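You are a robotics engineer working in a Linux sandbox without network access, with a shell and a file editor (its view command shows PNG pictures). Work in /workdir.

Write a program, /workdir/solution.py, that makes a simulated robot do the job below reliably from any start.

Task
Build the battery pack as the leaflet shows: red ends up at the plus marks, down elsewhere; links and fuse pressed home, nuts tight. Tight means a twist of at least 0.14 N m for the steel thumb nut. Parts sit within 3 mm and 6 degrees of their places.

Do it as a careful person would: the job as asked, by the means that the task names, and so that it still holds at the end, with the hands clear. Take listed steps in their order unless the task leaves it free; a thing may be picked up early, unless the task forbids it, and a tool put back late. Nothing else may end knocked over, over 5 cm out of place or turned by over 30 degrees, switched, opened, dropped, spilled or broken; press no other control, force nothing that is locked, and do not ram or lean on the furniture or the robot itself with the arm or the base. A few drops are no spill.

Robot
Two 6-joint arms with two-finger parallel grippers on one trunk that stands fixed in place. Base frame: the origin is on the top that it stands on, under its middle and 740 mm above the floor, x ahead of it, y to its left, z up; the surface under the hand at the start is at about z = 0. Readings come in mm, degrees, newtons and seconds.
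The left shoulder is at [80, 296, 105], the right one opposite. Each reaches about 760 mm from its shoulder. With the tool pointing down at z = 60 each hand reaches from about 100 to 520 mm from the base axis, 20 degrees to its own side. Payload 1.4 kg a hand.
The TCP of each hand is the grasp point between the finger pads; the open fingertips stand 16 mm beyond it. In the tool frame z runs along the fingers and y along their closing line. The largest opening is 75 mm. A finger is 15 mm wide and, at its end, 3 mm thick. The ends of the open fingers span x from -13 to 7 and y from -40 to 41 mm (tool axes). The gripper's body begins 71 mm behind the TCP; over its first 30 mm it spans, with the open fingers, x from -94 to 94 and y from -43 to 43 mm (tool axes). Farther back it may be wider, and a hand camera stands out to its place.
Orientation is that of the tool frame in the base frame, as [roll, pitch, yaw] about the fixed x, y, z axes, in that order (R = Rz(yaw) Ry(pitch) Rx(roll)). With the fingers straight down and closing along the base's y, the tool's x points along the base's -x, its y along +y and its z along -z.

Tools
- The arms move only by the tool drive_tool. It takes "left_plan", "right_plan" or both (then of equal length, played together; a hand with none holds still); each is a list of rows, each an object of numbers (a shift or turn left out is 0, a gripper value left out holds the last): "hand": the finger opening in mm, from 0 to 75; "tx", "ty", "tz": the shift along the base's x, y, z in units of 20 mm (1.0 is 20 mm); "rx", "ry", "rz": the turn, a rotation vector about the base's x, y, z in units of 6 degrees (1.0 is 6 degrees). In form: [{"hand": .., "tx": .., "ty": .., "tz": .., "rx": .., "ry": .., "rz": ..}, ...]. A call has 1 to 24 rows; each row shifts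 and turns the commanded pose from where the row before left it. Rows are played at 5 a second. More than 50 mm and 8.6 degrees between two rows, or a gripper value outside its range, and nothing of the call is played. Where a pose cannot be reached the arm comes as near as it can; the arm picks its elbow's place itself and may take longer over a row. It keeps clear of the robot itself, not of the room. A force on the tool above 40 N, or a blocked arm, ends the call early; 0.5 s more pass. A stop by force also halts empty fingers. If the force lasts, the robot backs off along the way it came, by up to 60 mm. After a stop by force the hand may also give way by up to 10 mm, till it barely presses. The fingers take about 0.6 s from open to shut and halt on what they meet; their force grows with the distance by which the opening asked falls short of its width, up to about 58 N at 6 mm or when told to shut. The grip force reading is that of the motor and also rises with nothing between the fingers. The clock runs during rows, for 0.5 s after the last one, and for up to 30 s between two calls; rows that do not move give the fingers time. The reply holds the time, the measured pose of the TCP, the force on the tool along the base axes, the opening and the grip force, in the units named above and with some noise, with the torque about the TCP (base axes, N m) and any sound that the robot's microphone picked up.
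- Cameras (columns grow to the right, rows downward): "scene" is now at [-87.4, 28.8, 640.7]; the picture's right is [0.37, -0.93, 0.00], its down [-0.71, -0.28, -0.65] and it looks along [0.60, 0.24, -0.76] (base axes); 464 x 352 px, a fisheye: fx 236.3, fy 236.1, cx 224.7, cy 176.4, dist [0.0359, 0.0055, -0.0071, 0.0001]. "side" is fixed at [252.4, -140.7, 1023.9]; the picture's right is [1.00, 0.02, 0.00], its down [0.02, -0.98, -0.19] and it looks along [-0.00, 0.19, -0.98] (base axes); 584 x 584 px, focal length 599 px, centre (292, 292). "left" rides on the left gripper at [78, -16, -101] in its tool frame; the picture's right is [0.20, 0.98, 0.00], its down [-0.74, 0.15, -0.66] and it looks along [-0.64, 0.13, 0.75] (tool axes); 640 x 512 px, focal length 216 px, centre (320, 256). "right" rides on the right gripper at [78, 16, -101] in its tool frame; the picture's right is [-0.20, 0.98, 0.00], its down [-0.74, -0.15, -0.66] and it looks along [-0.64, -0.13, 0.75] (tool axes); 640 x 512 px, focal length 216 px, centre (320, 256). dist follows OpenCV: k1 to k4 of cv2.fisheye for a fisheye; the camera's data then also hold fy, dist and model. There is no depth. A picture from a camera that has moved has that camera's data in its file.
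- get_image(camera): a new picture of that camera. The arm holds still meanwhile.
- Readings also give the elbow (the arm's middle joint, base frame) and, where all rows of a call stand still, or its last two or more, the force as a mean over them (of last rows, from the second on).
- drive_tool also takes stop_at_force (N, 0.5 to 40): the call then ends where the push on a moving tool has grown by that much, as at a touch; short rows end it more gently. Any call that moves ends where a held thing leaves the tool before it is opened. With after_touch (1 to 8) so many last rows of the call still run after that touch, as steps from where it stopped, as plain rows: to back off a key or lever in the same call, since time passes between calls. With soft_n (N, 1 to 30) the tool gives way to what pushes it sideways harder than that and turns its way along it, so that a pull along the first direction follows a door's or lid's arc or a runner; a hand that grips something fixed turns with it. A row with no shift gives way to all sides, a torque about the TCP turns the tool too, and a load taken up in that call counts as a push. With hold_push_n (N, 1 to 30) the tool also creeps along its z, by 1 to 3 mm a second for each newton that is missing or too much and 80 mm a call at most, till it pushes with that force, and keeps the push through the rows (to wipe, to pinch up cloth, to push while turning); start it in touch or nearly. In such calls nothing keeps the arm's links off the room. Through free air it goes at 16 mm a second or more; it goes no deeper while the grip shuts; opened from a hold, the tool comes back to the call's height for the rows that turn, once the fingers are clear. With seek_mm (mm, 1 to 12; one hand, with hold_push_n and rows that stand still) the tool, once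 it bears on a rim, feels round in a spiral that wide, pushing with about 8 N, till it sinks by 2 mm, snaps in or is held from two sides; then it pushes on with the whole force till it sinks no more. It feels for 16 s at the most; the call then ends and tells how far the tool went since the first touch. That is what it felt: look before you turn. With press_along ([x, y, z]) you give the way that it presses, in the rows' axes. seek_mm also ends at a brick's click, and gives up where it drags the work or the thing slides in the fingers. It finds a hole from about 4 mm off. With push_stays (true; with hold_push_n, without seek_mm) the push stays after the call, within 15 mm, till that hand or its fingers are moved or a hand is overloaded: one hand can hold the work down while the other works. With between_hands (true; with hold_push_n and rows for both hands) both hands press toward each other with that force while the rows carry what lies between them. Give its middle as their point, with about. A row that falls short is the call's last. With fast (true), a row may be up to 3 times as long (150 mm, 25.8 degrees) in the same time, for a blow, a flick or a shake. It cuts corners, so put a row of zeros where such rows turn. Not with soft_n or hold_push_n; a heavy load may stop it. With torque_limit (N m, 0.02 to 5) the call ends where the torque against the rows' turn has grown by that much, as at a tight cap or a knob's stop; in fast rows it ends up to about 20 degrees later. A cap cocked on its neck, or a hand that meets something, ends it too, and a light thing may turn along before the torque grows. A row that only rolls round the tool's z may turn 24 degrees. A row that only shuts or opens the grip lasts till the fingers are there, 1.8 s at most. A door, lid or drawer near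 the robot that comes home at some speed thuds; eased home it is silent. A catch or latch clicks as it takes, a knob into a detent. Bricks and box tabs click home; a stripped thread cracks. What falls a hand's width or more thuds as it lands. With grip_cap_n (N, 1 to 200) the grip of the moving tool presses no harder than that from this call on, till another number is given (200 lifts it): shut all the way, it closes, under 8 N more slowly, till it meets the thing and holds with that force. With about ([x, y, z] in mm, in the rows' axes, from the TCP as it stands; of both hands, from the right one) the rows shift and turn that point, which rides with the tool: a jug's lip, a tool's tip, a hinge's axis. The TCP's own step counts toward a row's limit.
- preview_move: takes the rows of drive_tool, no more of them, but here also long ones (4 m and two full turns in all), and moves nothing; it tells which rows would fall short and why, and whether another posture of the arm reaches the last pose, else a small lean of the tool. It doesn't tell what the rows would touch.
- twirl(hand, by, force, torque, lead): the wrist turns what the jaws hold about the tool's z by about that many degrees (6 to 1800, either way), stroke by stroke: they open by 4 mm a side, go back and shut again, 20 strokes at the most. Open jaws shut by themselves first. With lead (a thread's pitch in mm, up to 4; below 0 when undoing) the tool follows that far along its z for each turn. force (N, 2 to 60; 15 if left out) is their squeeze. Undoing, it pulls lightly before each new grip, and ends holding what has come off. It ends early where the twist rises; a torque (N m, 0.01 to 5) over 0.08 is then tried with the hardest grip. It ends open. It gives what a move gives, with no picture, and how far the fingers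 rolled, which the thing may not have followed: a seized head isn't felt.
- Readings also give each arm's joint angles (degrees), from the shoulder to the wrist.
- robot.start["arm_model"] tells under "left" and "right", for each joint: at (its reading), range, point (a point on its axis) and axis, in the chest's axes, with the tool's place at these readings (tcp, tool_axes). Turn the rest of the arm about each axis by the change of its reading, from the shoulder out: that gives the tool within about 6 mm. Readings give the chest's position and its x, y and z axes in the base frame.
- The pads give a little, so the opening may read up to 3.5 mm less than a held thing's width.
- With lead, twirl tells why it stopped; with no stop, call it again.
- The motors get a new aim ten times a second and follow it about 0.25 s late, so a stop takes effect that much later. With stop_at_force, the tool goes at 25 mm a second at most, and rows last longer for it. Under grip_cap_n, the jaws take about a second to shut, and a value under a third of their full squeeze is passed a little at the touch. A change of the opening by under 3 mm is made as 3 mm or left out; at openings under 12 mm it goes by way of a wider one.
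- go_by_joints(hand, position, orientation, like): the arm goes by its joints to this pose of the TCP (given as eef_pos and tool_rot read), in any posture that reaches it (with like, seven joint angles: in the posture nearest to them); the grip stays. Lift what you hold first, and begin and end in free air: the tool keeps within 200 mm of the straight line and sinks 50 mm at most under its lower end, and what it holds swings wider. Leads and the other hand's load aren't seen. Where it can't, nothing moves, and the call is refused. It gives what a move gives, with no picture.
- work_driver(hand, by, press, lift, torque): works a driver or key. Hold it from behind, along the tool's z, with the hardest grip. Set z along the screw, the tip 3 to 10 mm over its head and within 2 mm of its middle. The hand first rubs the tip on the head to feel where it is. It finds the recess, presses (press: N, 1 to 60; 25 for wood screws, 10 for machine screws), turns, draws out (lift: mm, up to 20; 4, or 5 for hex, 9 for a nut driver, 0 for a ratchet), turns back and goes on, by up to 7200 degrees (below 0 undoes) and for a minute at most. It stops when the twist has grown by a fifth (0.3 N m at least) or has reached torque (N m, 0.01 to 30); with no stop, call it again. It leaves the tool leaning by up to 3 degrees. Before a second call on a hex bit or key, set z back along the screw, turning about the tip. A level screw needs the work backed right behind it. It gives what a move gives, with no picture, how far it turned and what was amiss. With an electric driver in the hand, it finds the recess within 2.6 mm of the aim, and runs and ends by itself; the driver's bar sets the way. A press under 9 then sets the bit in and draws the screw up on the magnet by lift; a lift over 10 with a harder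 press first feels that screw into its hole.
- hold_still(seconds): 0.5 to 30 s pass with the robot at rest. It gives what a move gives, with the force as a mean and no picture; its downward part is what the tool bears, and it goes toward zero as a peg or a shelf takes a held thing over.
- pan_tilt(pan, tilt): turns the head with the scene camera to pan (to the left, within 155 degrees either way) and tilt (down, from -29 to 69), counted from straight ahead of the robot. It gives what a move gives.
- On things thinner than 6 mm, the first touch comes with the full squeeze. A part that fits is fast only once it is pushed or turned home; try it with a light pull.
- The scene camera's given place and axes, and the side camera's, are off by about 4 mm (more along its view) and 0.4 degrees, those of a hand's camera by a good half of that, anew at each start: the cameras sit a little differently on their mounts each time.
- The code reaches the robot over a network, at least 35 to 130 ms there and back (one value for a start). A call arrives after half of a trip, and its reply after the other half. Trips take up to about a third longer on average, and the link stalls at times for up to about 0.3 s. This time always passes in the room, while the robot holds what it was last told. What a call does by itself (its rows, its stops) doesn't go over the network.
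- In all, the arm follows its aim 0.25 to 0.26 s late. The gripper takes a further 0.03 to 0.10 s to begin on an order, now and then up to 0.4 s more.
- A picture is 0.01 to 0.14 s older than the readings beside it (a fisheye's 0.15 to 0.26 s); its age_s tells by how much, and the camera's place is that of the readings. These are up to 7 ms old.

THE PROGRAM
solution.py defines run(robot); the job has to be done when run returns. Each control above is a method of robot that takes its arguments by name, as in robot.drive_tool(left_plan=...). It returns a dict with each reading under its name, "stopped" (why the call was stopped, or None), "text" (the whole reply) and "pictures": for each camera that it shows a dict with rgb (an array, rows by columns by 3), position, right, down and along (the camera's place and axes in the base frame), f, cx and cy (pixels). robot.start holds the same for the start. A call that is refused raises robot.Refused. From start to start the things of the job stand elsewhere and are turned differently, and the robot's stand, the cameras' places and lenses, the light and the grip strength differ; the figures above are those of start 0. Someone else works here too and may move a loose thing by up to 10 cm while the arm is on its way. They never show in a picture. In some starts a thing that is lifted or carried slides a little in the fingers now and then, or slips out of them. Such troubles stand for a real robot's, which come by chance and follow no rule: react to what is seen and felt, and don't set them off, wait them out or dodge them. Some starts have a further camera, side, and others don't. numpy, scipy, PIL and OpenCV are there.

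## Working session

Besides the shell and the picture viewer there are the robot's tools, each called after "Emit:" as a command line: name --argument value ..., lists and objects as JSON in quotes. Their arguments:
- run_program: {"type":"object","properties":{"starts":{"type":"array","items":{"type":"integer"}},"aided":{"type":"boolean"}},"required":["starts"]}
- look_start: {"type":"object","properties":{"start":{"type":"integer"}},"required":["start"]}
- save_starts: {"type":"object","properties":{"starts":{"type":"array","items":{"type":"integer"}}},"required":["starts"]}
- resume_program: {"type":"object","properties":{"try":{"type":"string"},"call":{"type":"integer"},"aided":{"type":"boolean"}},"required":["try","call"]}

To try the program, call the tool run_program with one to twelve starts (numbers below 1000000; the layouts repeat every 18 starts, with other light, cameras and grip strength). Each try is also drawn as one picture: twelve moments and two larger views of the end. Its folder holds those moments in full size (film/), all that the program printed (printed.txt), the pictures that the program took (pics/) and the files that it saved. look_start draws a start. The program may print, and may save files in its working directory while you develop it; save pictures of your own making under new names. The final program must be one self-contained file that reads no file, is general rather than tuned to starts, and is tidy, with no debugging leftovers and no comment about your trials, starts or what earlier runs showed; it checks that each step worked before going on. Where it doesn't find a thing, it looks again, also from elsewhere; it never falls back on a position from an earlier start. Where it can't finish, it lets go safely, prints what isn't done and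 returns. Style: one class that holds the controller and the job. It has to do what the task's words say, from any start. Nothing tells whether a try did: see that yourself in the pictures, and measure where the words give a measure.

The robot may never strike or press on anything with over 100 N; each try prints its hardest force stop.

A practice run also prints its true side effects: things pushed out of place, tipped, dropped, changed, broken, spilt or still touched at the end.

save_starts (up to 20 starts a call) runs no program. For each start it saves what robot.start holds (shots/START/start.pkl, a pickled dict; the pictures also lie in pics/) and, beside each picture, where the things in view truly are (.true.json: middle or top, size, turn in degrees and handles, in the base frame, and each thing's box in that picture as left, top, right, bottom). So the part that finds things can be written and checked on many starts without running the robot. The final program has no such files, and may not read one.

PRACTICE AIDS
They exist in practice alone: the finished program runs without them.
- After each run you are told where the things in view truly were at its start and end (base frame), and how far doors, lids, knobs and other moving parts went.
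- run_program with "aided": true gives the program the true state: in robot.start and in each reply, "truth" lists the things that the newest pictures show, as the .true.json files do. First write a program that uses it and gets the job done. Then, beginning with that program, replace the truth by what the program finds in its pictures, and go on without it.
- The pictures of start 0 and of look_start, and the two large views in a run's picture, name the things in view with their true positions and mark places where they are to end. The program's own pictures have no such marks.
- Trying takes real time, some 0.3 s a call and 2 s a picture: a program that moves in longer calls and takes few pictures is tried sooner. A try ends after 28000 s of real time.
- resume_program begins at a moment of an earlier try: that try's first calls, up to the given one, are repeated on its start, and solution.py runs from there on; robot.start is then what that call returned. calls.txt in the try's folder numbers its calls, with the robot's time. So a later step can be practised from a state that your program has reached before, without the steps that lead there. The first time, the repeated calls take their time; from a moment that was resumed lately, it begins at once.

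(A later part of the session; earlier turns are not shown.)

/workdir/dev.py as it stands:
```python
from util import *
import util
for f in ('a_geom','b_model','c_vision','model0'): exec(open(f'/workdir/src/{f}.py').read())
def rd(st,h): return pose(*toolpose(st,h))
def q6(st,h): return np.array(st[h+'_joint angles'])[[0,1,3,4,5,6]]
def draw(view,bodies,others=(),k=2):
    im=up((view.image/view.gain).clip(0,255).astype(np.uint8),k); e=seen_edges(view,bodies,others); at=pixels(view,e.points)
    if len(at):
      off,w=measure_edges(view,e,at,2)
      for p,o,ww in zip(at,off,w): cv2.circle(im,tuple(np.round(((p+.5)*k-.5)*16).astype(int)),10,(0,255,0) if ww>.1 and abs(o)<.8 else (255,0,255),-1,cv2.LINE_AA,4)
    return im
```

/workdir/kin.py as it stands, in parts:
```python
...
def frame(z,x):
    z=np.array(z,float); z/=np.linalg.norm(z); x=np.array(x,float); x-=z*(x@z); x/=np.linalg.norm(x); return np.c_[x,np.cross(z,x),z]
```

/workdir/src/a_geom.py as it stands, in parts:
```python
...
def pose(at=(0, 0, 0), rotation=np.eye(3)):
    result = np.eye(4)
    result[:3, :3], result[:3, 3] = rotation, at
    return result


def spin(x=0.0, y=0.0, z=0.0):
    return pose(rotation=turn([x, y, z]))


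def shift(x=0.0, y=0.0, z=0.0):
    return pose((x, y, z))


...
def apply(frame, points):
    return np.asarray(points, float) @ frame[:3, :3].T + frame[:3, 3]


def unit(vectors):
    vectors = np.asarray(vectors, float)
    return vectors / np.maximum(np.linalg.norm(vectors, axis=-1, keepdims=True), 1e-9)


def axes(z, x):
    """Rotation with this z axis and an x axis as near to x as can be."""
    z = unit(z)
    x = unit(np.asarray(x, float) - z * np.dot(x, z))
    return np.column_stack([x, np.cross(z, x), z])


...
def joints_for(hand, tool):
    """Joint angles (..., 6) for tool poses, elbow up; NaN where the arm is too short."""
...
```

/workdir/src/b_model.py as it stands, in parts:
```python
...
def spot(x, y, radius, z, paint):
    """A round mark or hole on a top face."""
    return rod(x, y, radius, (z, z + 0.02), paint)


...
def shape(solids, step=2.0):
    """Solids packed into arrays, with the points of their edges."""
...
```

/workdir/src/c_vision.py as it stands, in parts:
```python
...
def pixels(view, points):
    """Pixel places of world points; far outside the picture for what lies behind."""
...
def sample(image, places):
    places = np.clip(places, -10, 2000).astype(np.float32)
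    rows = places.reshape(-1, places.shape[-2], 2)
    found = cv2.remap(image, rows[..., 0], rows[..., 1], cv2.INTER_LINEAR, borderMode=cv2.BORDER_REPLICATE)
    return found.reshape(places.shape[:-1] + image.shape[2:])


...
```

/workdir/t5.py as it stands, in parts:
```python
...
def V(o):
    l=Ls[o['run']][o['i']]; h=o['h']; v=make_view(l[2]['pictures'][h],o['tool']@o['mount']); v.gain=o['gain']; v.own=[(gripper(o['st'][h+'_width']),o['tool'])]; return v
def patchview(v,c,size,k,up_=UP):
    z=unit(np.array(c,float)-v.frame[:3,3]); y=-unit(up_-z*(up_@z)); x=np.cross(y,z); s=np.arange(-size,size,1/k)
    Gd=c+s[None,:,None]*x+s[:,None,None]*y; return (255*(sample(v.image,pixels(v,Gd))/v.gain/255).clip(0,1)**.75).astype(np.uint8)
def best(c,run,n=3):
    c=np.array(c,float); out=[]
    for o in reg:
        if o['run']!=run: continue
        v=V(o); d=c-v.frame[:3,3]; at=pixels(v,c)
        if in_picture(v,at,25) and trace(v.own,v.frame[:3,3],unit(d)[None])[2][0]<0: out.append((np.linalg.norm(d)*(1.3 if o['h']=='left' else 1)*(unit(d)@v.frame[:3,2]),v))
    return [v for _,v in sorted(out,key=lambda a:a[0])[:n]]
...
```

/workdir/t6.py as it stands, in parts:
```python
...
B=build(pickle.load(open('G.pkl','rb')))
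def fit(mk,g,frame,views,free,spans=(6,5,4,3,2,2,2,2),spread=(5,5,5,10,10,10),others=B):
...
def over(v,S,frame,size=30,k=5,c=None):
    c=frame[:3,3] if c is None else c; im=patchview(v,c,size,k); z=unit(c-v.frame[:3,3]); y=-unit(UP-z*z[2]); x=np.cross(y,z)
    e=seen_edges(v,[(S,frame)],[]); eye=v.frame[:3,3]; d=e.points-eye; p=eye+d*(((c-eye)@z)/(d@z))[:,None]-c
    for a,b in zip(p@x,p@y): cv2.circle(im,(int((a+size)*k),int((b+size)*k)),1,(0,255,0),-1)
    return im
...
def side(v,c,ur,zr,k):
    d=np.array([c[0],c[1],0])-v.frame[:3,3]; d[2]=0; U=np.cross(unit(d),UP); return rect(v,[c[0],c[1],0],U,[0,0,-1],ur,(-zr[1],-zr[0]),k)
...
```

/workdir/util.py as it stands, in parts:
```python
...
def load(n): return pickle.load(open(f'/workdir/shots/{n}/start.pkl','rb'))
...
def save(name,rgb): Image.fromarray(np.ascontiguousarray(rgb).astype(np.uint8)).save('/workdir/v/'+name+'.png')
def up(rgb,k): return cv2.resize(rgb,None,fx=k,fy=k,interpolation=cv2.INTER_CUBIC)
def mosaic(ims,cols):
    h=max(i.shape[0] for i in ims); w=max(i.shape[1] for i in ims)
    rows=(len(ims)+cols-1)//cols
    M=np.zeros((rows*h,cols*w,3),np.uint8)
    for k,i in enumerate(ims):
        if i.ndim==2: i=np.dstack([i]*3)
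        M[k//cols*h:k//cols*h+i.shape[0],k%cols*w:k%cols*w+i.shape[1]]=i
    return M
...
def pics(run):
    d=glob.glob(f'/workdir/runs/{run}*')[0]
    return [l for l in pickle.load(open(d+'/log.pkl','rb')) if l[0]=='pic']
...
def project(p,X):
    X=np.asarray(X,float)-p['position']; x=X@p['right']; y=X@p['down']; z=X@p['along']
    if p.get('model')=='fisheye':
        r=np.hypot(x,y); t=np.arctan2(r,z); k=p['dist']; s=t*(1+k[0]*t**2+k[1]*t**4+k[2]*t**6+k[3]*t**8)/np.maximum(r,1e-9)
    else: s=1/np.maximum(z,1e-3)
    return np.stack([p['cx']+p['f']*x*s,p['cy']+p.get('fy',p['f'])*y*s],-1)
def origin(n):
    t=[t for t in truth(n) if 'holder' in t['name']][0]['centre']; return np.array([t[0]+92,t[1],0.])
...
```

View /workdir/v/a.png

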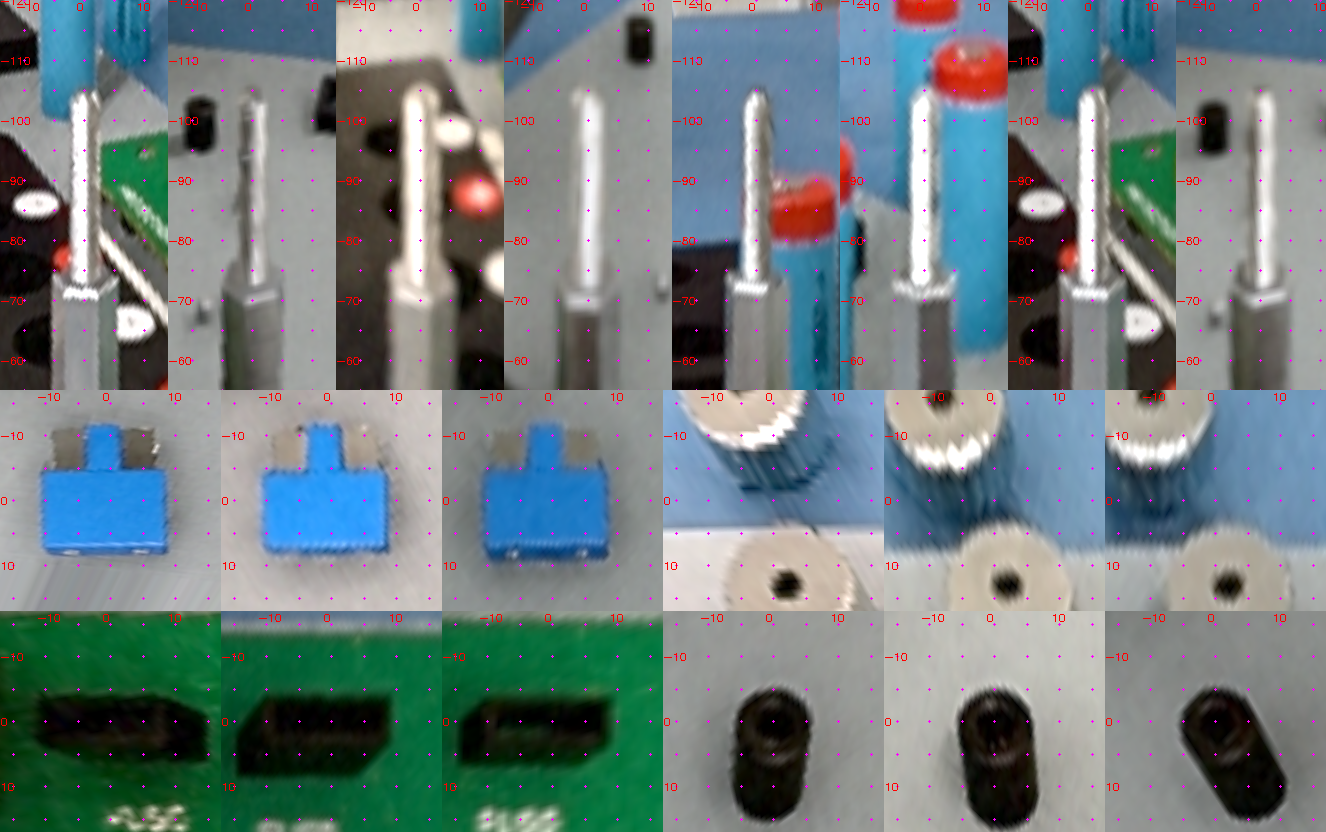

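```bash
cd /workdir; cat > t7.py <<'E'
from t6 import *
R='005_start29'; ims=[]
link=lambda g: shape([box(g.L,g.W,(0,g.H),'orange'),box(g.tx,g.ty,(-g.T,0),'orange')],1)
g0=dict(L=24,W=6.5,H=10,tx=5,ty=3,T=8)
for run in (R,'005_start11'):
 for c in ((-21,-318,6.5),(-129,-165,16.5)):
  vs=best(c,run,8); bs=None
  for yaw in range(0,360,6):
   for dx,dy in itertools.product((-2,0,2),repeat=2):
    F=shift(c[0]+dx,c[1]+dy,c[2])@spin(z=yaw)@spin(x=90)@shift(z=-1)
    S=link(SimpleNamespace(**g0)); P=apply(F,np.array([[x,0,5] for x in range(-22,23,4)]+[[0,0,-6],[3,0,-6],[-3,0,-6]]))
    col=sample(vs[0].image,pixels(vs[0],P)); s=(col[:,0]-col[:,2]).sum()
    if bs is None or s>bs[0]: bs=(s,F)
  g,F=fit(link,g0,bs[1],vs,list(g0))
  if run==R: ims+=[over(v,link(SimpleNamespace(**g)),F) for v in vs[:2]]
fuse=lambda g: shape([box(g.L,g.W,(0,g.H),'fuse'),box(g.tx,g.ty,(-g.T,0),'fuse')],1)
g0=dict(L=9.5,W=2.5,H=12,tx=2.5,ty=1.5,T=7)
for run in (R,'005_start11'):
  F=pose((-23.5,-246.5,12.5),axes((-1,0,0),(0,1,0))); vs=best(F[:3,3],run,10); g,F=fit(fuse,g0,F,vs,list(g0),spread=(5,.1,5,.1,10,.1))
ims+=[over(v,fuse(SimpleNamespace(**g)),F,15,10) for v in vs[:2]]
bd=lambda g: shape([box(20,82,(0,1.6),'green',edges=False),box((g.x0,g.x1),(g.y0,g.y1),(1.6,g.z),'black'),box((g.a0,g.a1),(g.b0,g.b1),(1.6,g.c),'yellow'),box((g.f0,g.f1),(g.g0,g.g1),(1.6,g.h),'fins')]+[spot(0,s*72,g.r,1.6,'plate') for s in (-1,1)],1)
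g0=dict(x0=-3.5,x1=3.5,y0=-48,y1=-29,z=9,a0=-4,a1=12,b0=41,b1=50,c=10,f0=-13,f1=13,g0=-15,g1=15,h=13,r=3)
for run in (R,'005_start11','005_start5'):
  vs=best((80,-38,25),run,12)+best((80,45,25),run,12); g,F=fit(bd,g0,shift(80,0,18.1),vs,list(g0),spread=[.01]*6,others=B[:-1])
ims+=[over(vs[0],bd(SimpleNamespace(**g)),F,20,7.5,np.array([80,-38,25.])),over(vs[12],bd(SimpleNamespace(**g)),F,40,3.75,np.array([80,25,25.]))]
cell=lambda g: shape([rod(0,0,g.r,(0,g.z),'cell'),rod(0,0,g.r2,(g.z,g.z2),'red')],1.5)
for c in ((18,119,10),(78,127,10)):
  vs=best(np.array(c)+(0,0,50),'005_start11',10); g,F=fit(cell,dict(r=9,z=58,r2=9,z2=65),shift(*c),vs,['r','z','r2','z2'],spread=(2,2,.01,.01,.01,.01))
  ims+=[over(v,cell(SimpleNamespace(**g)),F,20,7.5,np.array(c)+(0,0,55.)) for v in vs[:2]]
save('a',mosaic(ims,6))
E
python t7.py
```

```text
884 0.11 {'L': 23.15, 'W': 5.75, 'H': 8.76, 'tx': 4.08, 'ty': 3.64, 'T': 7.74} [ -20.7 -318.1    6.5] [[0.02, -1.0, -0.0], [0.1, 0.0, 1.0], [-0.99, -0.02, 0.1]]
1081 0.18 {'L': 23.76, 'W': 1.87, 'H': 9.59, 'tx': 4.82, 'ty': -0.0, 'T': 7.75} [-130.4 -165.6   19.8] [[-0.14, 0.99, -0.0], [-0.11, -0.01, 0.99], [0.98, 0.14, 0.11]]
979 0.11 {'L': 23.58, 'W': 5.82, 'H': 8.71, 'tx': 3.97, 'ty': 4.28, 'T': 7.24} [ -20.7 -317.7    6.4] [[0.02, -1.0, -0.0], [0.1, -0.0, 1.0], [-0.99, -0.02, 0.1]]
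919 0.2 {'L': 23.64, 'W': 3.37, 'H': 9.41, 'tx': 4.8, 'ty': 1.2, 'T': 7.93} [-130.1 -165.5   18.6] [[-0.14, 0.99, 0.0], [-0.1, -0.01, 0.99], [0.98, 0.14, 0.1]]
744 0.2 {'L': 9.11, 'W': 2.75, 'H': 11.16, 'tx': 2.29, 'ty': 2.16, 'T': 7.24} [ -24.  -246.8   12.6] [[-0.02, 1.0, 0.0], [0.0, 0.0, -1.0], [-1.0, -0.02, -0.0]]
746 0.2 {'L': 9.11, 'W': 2.8, 'H': 11.01, 'tx': 2.28, 'ty': 2.15, 'T': 7.32} [ -24.1 -246.8   12.6] [[-0.01, 1.0, 0.0], [0.0, 0.0, -1.0], [-1.0, -0.01, -0.0]]
4158 0.16 {'x0': -4.13, 'x1': 3.98, 'y0': -47.96, 'y1': -28.1, 'z': 9.59, 'a0': -1.42, 'a1': 13.7, 'b0': 41.65, 'b1': 50.57, 'c': 10.2, 'f0': -11.75, 'f1': 12.88, 'g0': -14.36, 'g1': 14.81, 'h': 12.76, 'r': 0.38} [80.   0.  18.1] [[1.0, 0.0, 0.0], [-0.0, 1.0, 0.0], [-0.0, -0.0, 1.0]]
4601 0.17 {'x0': -4.13, 'x1': 3.92, 'y0': -47.89, 'y1': -28.18, 'z': 9.48, 'a0': -1.47, 'a1': 13.65, 'b0': 41.71, 'b1': 50.65, 'c': 10.28, 'f0': -11.81, 'f1': 12.74, 'g0': -14.4, 'g1': 14.82, 'h': 12.9, 'r': 2.89} [80.   0.  18.1] [[1.0, 0.0, -0.0], [-0.0, 1.0, 0.0], [0.0, -0.0, 1.0]]
4927 0.21 {'x0': -4.01, 'x1': 3.98, 'y0': -47.86, 'y1': -28.26, 'z': 9.4, 'a0': -1.65, 'a1': 13.72, 'b0': 41.36, 'b1': 50.7, 'c': 10.55, 'f0': -12.81, 'f1': 12.82, 'g0': -13.95, 'g1': 14.44, 'h': 14.42, 'r': 3.38} [80.  -0.  18.2] [[1.0, 0.0, -0.0], [-0.0, 1.0, 0.0], [0.0, -0.0, 1.0]]
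1377 0.18 {'r': 9.08, 'z': 56.08, 'r2': 9.02, 'z2': 63.42} [ 18. 119.  10.] [[1.0, 0.0, 0.0], [-0.0, 1.0, 0.0], [-0.0, -0.0, 1.0]]
1304 0.18 {'r': 9.03, 'z': 56.01, 'r2': 9.01, 'z2': 63.41} [ 78.  126.9  10. ] [[1.0, 0.0, 0.0], [0.0, 1.0, -0.0], [-0.0, 0.0, 1.0]]
```

View /workdir/v/a.png

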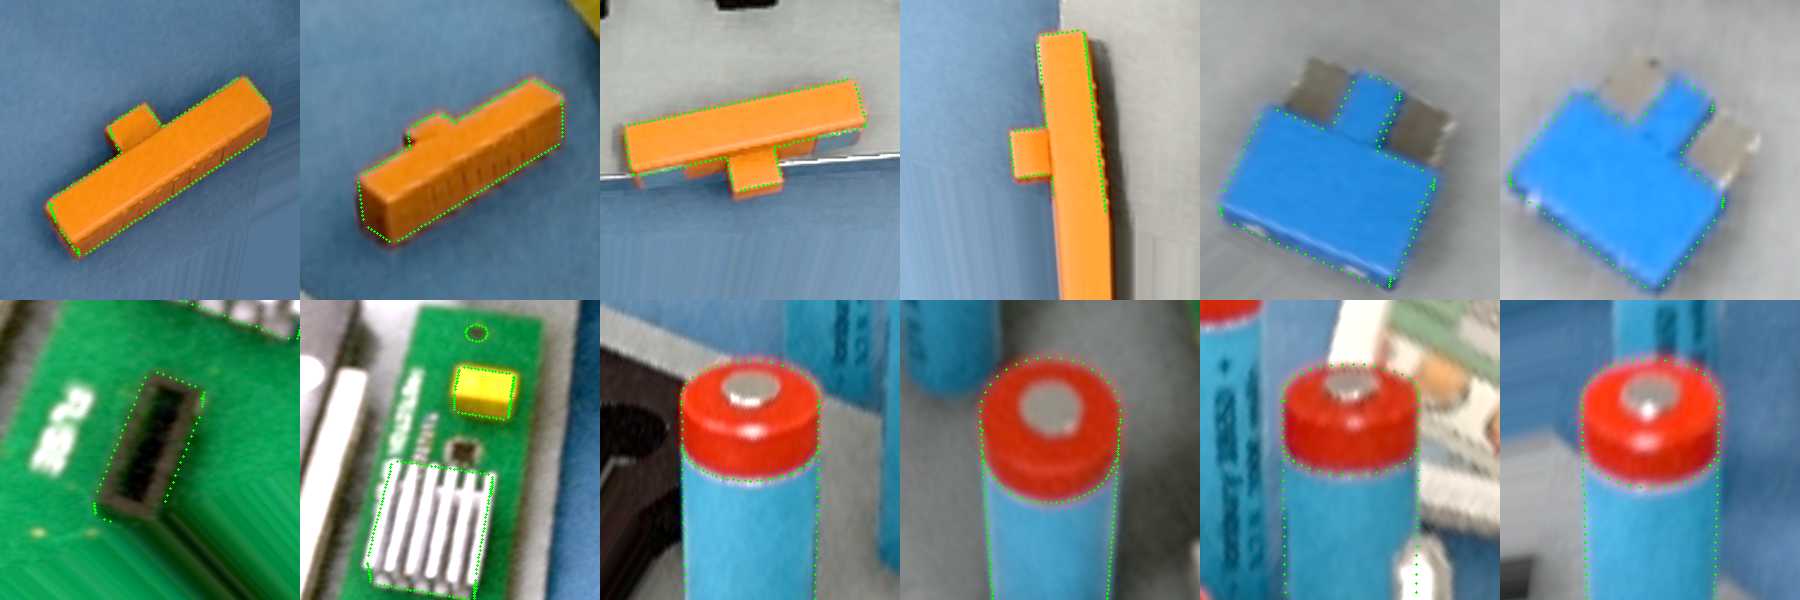

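```bash
cd /workdir
python - <<'E'
from util import *
ims=[]
for n in (3,8,1,5):
    s=load(n); O=origin(n); p=s['pictures']['scene']; im=up(p['rgb'],2)
    def line(a,b,c=(255,0,255)):
        P=project(p,np.linspace(np.array(a,float)+O,np.array(b,float)+O,12))*2
        cv2.polylines(im,[P.astype(np.int32)],False,c,1)
    line((57,276,355),(300,276,355)); line((57,276,355),(57,600,355)); line((157,-180,0),(157,215,0))
    ims.append(im); print(n,list(s['pictures']),p['position'])
save('a',mosaic(ims,2))
E
```

```text
3 ['scene', 'right', 'left', 'side'] [-114.4  -33.   618. ]
8 ['scene', 'right', 'left', 'side'] [-118.5   38.2  618. ]
1 ['scene', 'right', 'left', 'side'] [-104.5   11.6  618.2]
5 ['scene', 'right', 'left', 'side'] [-84.9  33.4 647.3]
```

View /workdir/v/a.png

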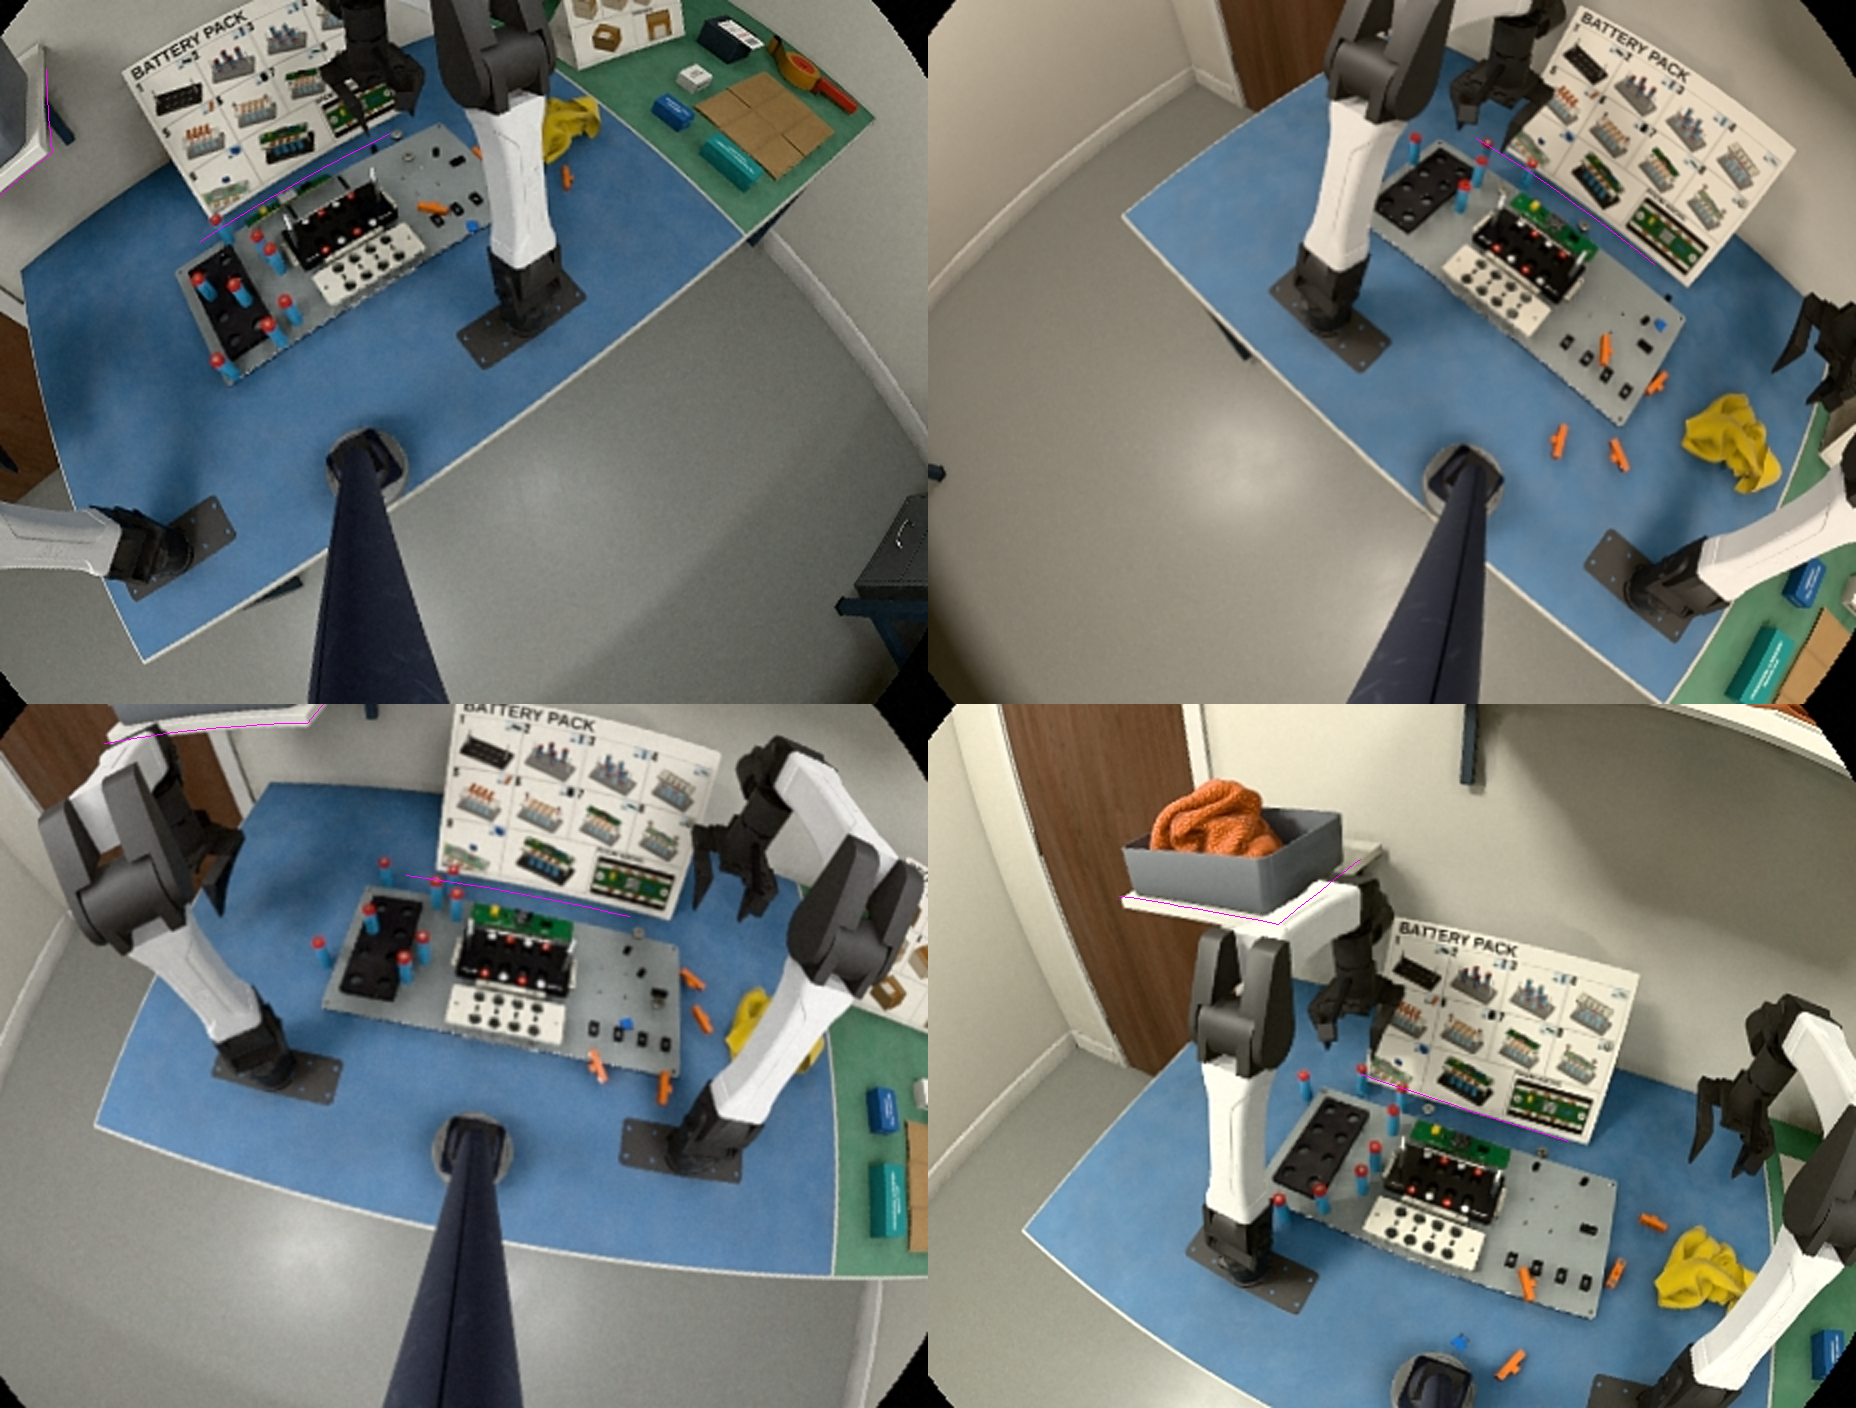

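```bash
cd /workdir; python - <<'E'
from t5 import *
np.set_printoptions(suppress=True,precision=0)
P={}
for n,o in ((3,(0,0)),(8,(928,0)),(1,(0,704)),(5,(928,704))):
    p=dict(load(n)['pictures']['scene']); p['position']=np.array(p['position'])-origin(n); P[n]=(p,np.array(o))
def T(**k): return tri(*[(P[int(n[1:])][0],(np.array(uv)-P[int(n[1:])][1])/2) for n,uv in k.items()])
def Z(n,uv,z): return onz(P[n][0],(np.array(uv)-P[n][1])/2,z)
print('TL',T(s3=(122,72),s8=(1578,6),s5=(1396,918)),'TR',T(s8=(1795,152),s1=(721,753),s5=(1639,973)))
print('BR',Z(8,(1689,285),0),Z(1,(671,918),0),Z(5,(1589,1144),0),'BL',Z(3,(208,217),0),Z(1,(436,873),0),Z(5,(1367,1080),0))
print('shelf',T(s3=(50,150),s1=(309,718),s5=(1279,921)),T(s3=(43,45),s5=(1381,845)),Z(5,(1122,896),360),'low',T(s3=(52,162),s1=(310,727),s5=(1279,933)))
print('cloth',[Z(8,p,10) for p in ((1683,440),(1740,394),(1780,475),(1740,492))],[Z(5,p,10) for p in ((1655,1278),(1695,1228),(1757,1275),(1700,1312))])
print('table',Z(5,(1023,1231),0),Z(8,(1123,216),0),Z(1,(96,1126),0),Z(1,(270,784),0),Z(1,(833,1273),0))
for n,pts in ((1,((212,1072),(222,1042),(343,1066),(335,1103),(620,1165),(624,1120),(742,1182))),(3,((457,336),(483,370),(585,292)))):
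    print('armplate',[Z(n,p,0)+origin(n) for p in pts])
ims=[]
for o in reg:
    if o['run']=='005_start29' and o['i'] in (20,50,52): 
        v=V(o); print(o['h'],o['st'][o['h']+'_width'],o['i']); ims.append(up((255*(v.image[190:400,150:490]/v.gain/255).clip(0,1)**.6).astype(np.uint8),2.6))
print(sorted({(o['h'],round(o['st'][o['h']+'_width'])) for o in reg}))
for r in ('002_start1','003_start11','005_start11'): print(r,[(i,l[1][0],round(l[3][l[1]+'_width'])) for i,l in enumerate(pics(r)) if l[1] in HANDS and l[3][l[1]+'_width']<70])
save('a',mosaic(ims,2))
E
```

```text
TL [269. 176. 284.] TR [ 199. -208.  320.]
BR [ 173. -253.    0.] [ 178. -260.    0.] [ 166. -217.    0.] BL [199. 184.   0.] [173. 165.   0.] [150. 200.   0.]
shelf [ 60. 276. 359.] [370. 271. 365.] [ 51. 584. 360.] low [ 69. 285. 338.]
cloth [array([ -86., -368.,   10.]), array([  55., -423.,   10.]), array([  -6., -563.,   10.]), array([ -84., -502.,   10.])] [array([ -52., -357.,   10.]), array([  55., -423.,   10.]), array([  -1., -550.,   10.]), array([ -87., -441.,   10.])]
table [-407.  582.    0.] [-402.  580.    0.] [-393.  599.    0.] [399. 598.   0.] [-392. -581.    0.]
armplate [array([ 37., 405.,  -0.]), array([ 86., 407.,   0.]), array([ 89., 206.,   0.]), array([ 34., 202.,   0.]), array([  26., -198.,    0.]), array([  90., -197.,    0.]), array([  29., -395.,    0.])]
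armplate [array([  95., -198.,    0.]), array([  32., -196.,    0.]), array([  40., -400.,    0.])]
left 74.8 20
right 75.0 50
right 75.0 52
[('left', 75), ('right', 75)]Traceback (most recent call last):
  File "<stdin>", line 20, in <module>
  File "/workdir/util.py", line 36, in pics
    return [l for l in pickle.load(open(d+'/log.pkl','rb')) if l[0]=='pic']
                                   ~~~~^^^^^^^^^^^^^^^^^^^
FileNotFoundError: [Errno 2] No such file or directory: '/workdir/runs/002_start1/log.pkl'
```

View /workdir/v/a.png

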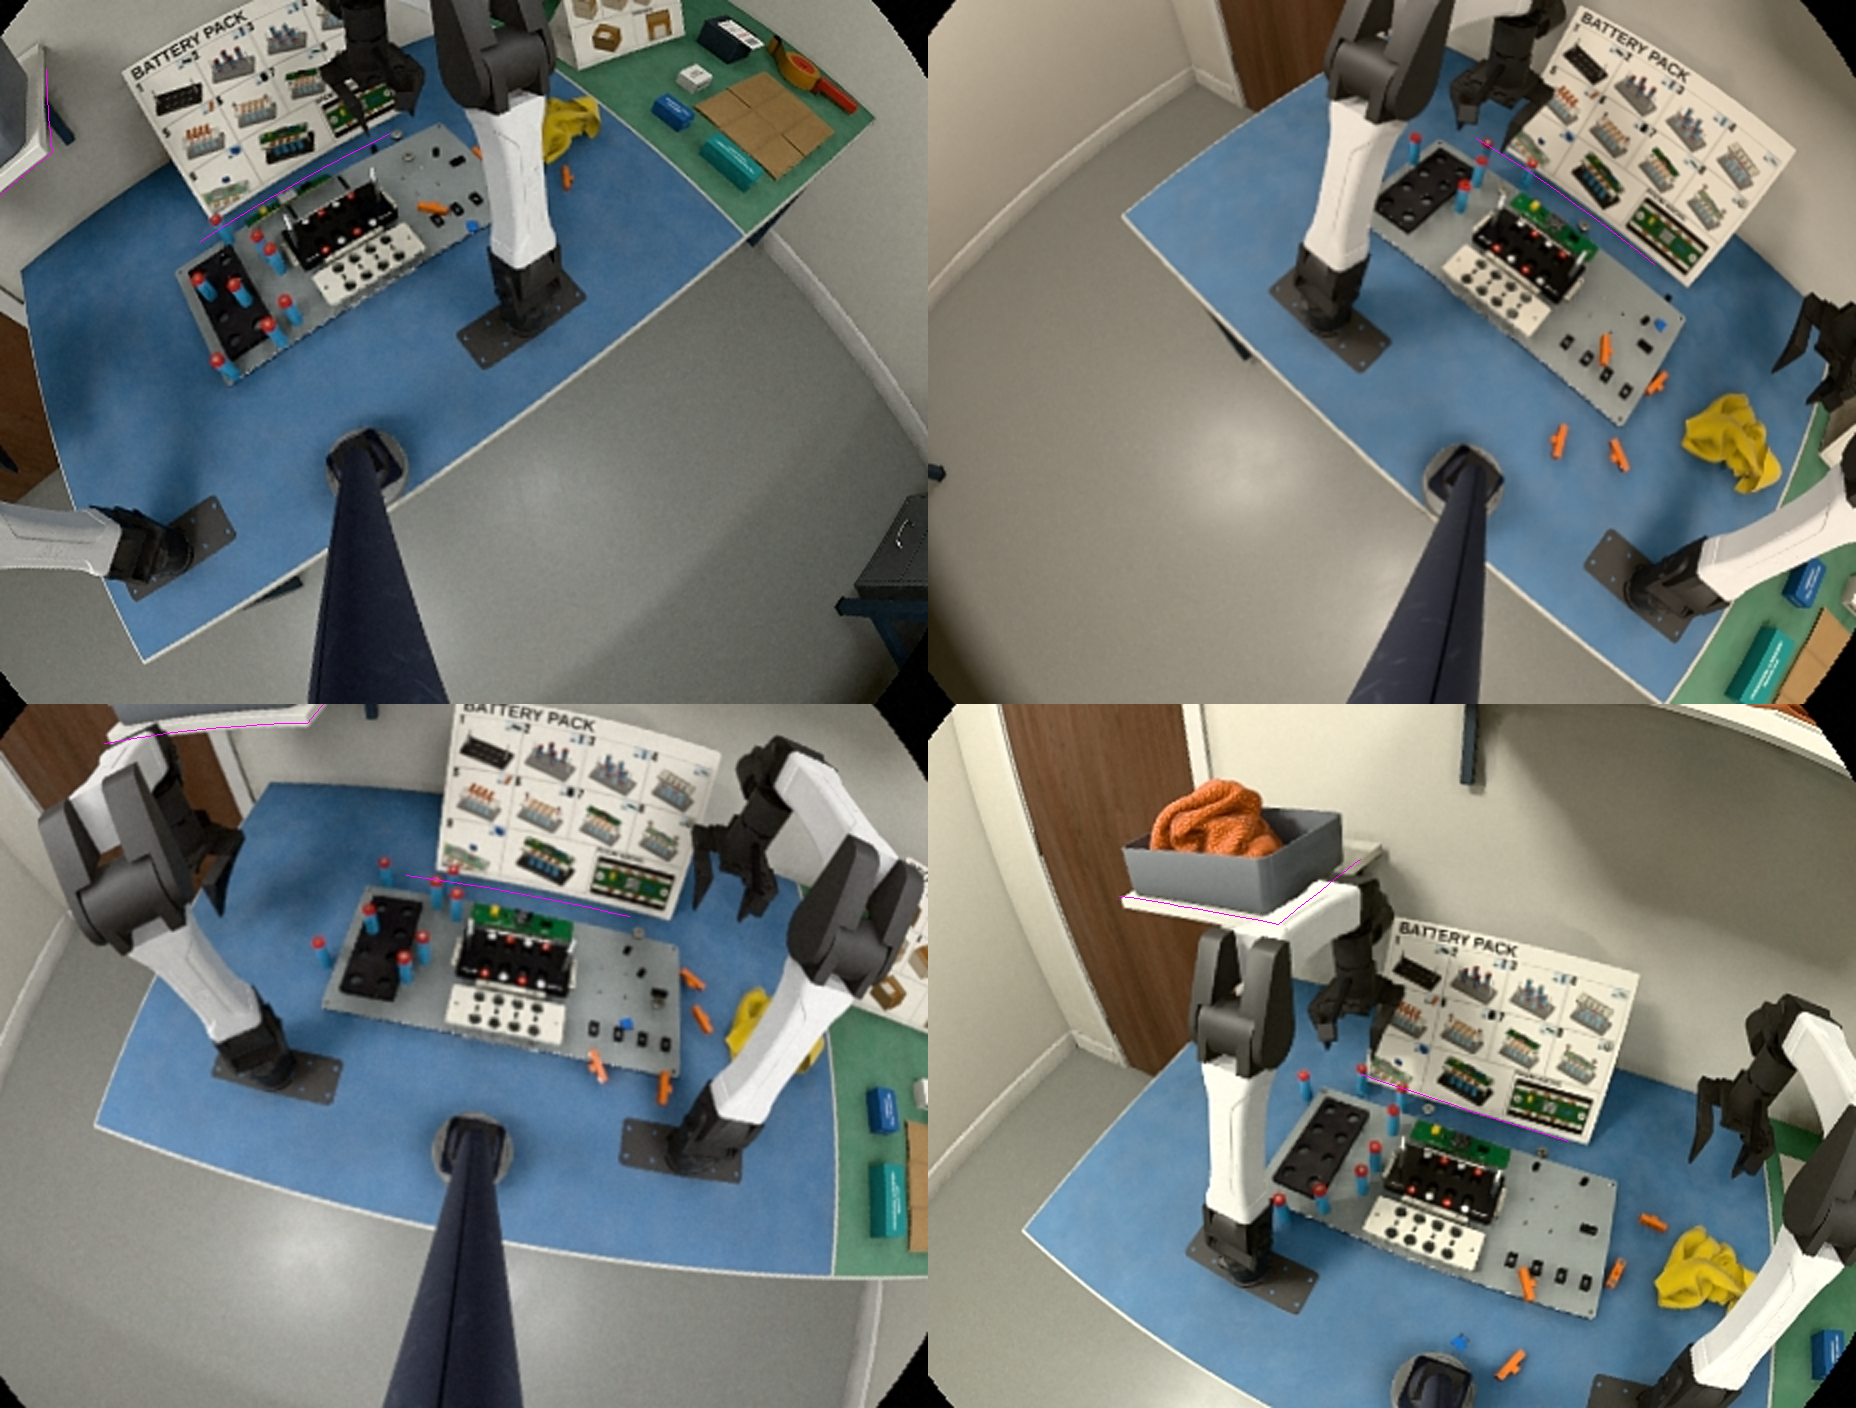

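```bash
cd /workdir; python - <<'E'
from t5 import *
ims=[]
for o in reg:
    if o['run']=='005_start29' and o['i'] in (20,50): 
        v=V(o); ims.append(up((255*(v.image[200:400,150:490]/v.gain/255).clip(0,1)**.6).astype(np.uint8),2.6))
a=mosaic(ims,2); ims=[]
for n in range(18):
    s=load(n); p=s['pictures'].get('side',s['pictures']['scene']); ims.append(top(p,origin(n),0,(100,260),(-295,295),1,grid=50))
b=mosaic(ims,3); save('a',mosaic([a,b],1)[np.r_[0:a.shape[0],max(a.shape[0],b.shape[0]):max(a.shape[0],b.shape[0])+b.shape[0]]])
E
```

```text
(no output)
```

View /workdir/v/a.png

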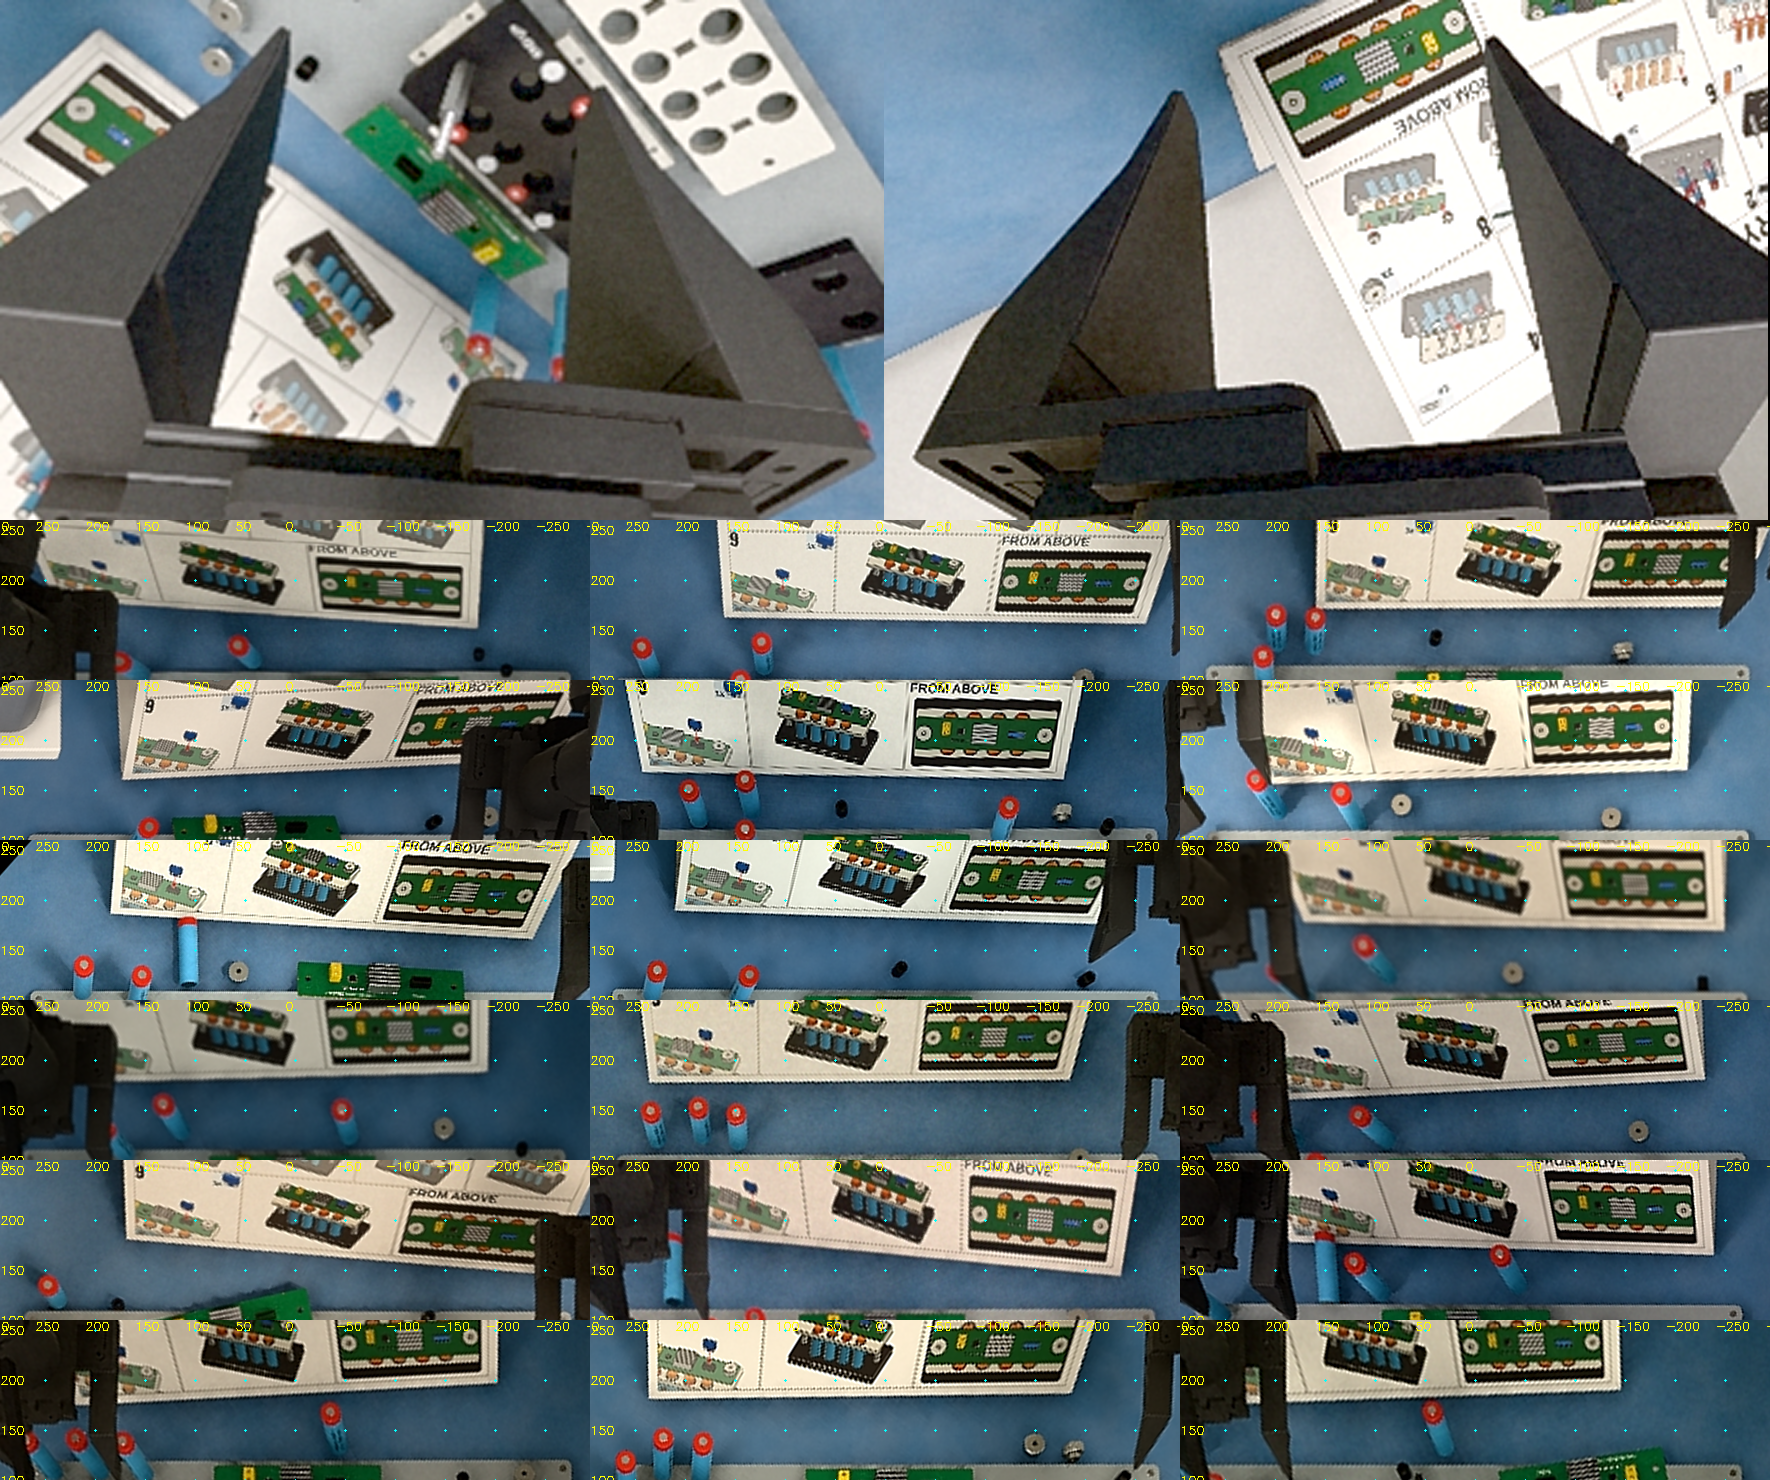

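```bash
cd /workdir
python - <<'E'
from t6 import *
np.set_printoptions(suppress=True,precision=2,linewidth=200)
for key in sorted({(o['run'],o['h']) for o in reg}):
    O=[o for o in reg if (o['run'],o['h'])==key]; h=key[1]
    e=np.array([np.r_[rd(o['st'],h)[:3,3]-o['cmd'][0],joints_for(h,rd(o['st'],h))-joints_for(h,pose(*o['cmd']))] for o in O]); g=np.array([o['gain'] for o in O])
    print(key,'mean',e.mean(0),'sd',e.std(0),'\n    gain',np.median(g,0),g.std(0))
# leaflet fit
leaf=lambda g: shape([box((0,3),g.w,(0,g.h),'paper')],6)
for run,F in (('005_start29',shift(173,0)@spin(z=2.5)@spin(y=18)),('005_start5',shift(163,0)@spin(z=2)@spin(y=18))):
    vs=[V(o) for o in reg if o['run']==run][::2]
    g,F=fit(leaf,dict(w=210,h=297),F,vs,['w','h'],spans=(16,14,12,10,8,6,4,3,2,2))
c=np.array([[ 102-12,-175-2,17.]])
ims=[side(v,(90,-177),(-14,14),(2,34),9) for v in sorted(best((90,-177,17),'005_start29',20),key=lambda v:abs(unit(v.frame[:3,3]-(90,-177,17))[2]))[:3]]
ims+=[patchview(v,np.array([135,-165,8.]),16,9) for v in sorted(best((135,-165,8),'005_start29',20),key=lambda v:abs(unit(v.frame[:3,3]-(135,-165,8))[2]))[:3]]
for n,c in ((2,(128,-150,9)),(4,(128,-180,9)),(16,(130,-187,9))):
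    p=load(n)['pictures']['right']; ims.append(top(p,origin(n),9,(c[0]-18,c[0]+18),(c[1]-18,c[1]+18),8,10))
    p=load(n)['pictures']['side']; ims.append(top(p,origin(n),9,(c[0]-18,c[0]+18),(c[1]-18,c[1]+18),8,10))
save('a',mosaic(ims,6))
E
```

```text
('005_start11', 'left') mean [-0.04 -1.71 -0.59  0.38  0.17 -0.08 -0.12  0.21  0.28] sd [1.2  1.25 0.84 0.28 0.28 0.39 0.33 0.31 0.43] 
    gain [0.68 0.67 0.66] [0.08 0.06 0.05]
('005_start11', 'right') mean [ 0.89 -1.26 -0.9  -0.18  0.03  0.1  -0.01  0.07 -0.1 ] sd [1.14 1.29 1.12 0.12 0.4  0.6  0.57 0.36 0.39] 
    gain [0.76 0.77 0.77] [0.13 0.12 0.12]
('005_start29', 'left') mean [ 0.02 -1.58 -0.6   0.3   0.12 -0.   -0.19  0.09  0.13] sd [0.94 1.21 0.65 0.24 0.27 0.34 0.3  0.29 0.38] 
    gain [0.85 0.86 0.9 ] [0.12 0.11 0.1 ]
('005_start29', 'right') mean [ 0.85 -1.28 -0.81 -0.19 -0.03  0.17 -0.08  0.07 -0.1 ] sd [0.95 1.18 0.76 0.14 0.32 0.44 0.51 0.34 0.37] 
    gain [0.78 0.79 0.79] [0.13 0.12 0.11]
('005_start5', 'left') mean [-0.33 -1.74 -0.46  0.38  0.15 -0.07 -0.08  0.14  0.26] sd [1.08 1.45 0.61 0.24 0.25 0.34 0.38 0.33 0.28] 
    gain [0.95 0.94 0.92] [0.15 0.13 0.12]
('005_start5', 'right') mean [ 1.21 -0.61 -1.34 -0.11  0.11  0.13 -0.18  0.22  0.37] sd [0.99 1.15 0.63 0.12 0.39 0.57 0.54 0.27 0.32] 
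    gain [0.84 0.83 0.86] [0.15 0.13 0.13]
1256 0.25 {'w': 201.15, 'h': 274.42} [173.5 -13.    5.4] [[0.96, 0.02, -0.29], [-0.03, 1.0, -0.01], [0.29, 0.02, 0.96]]
1473 0.21 {'w': 209.68, 'h': 322.05} [165.8   0.8   4.5] [[0.89, 0.03, -0.45], [-0.04, 1.0, 0.01], [0.45, 0.01, 0.89]]
```

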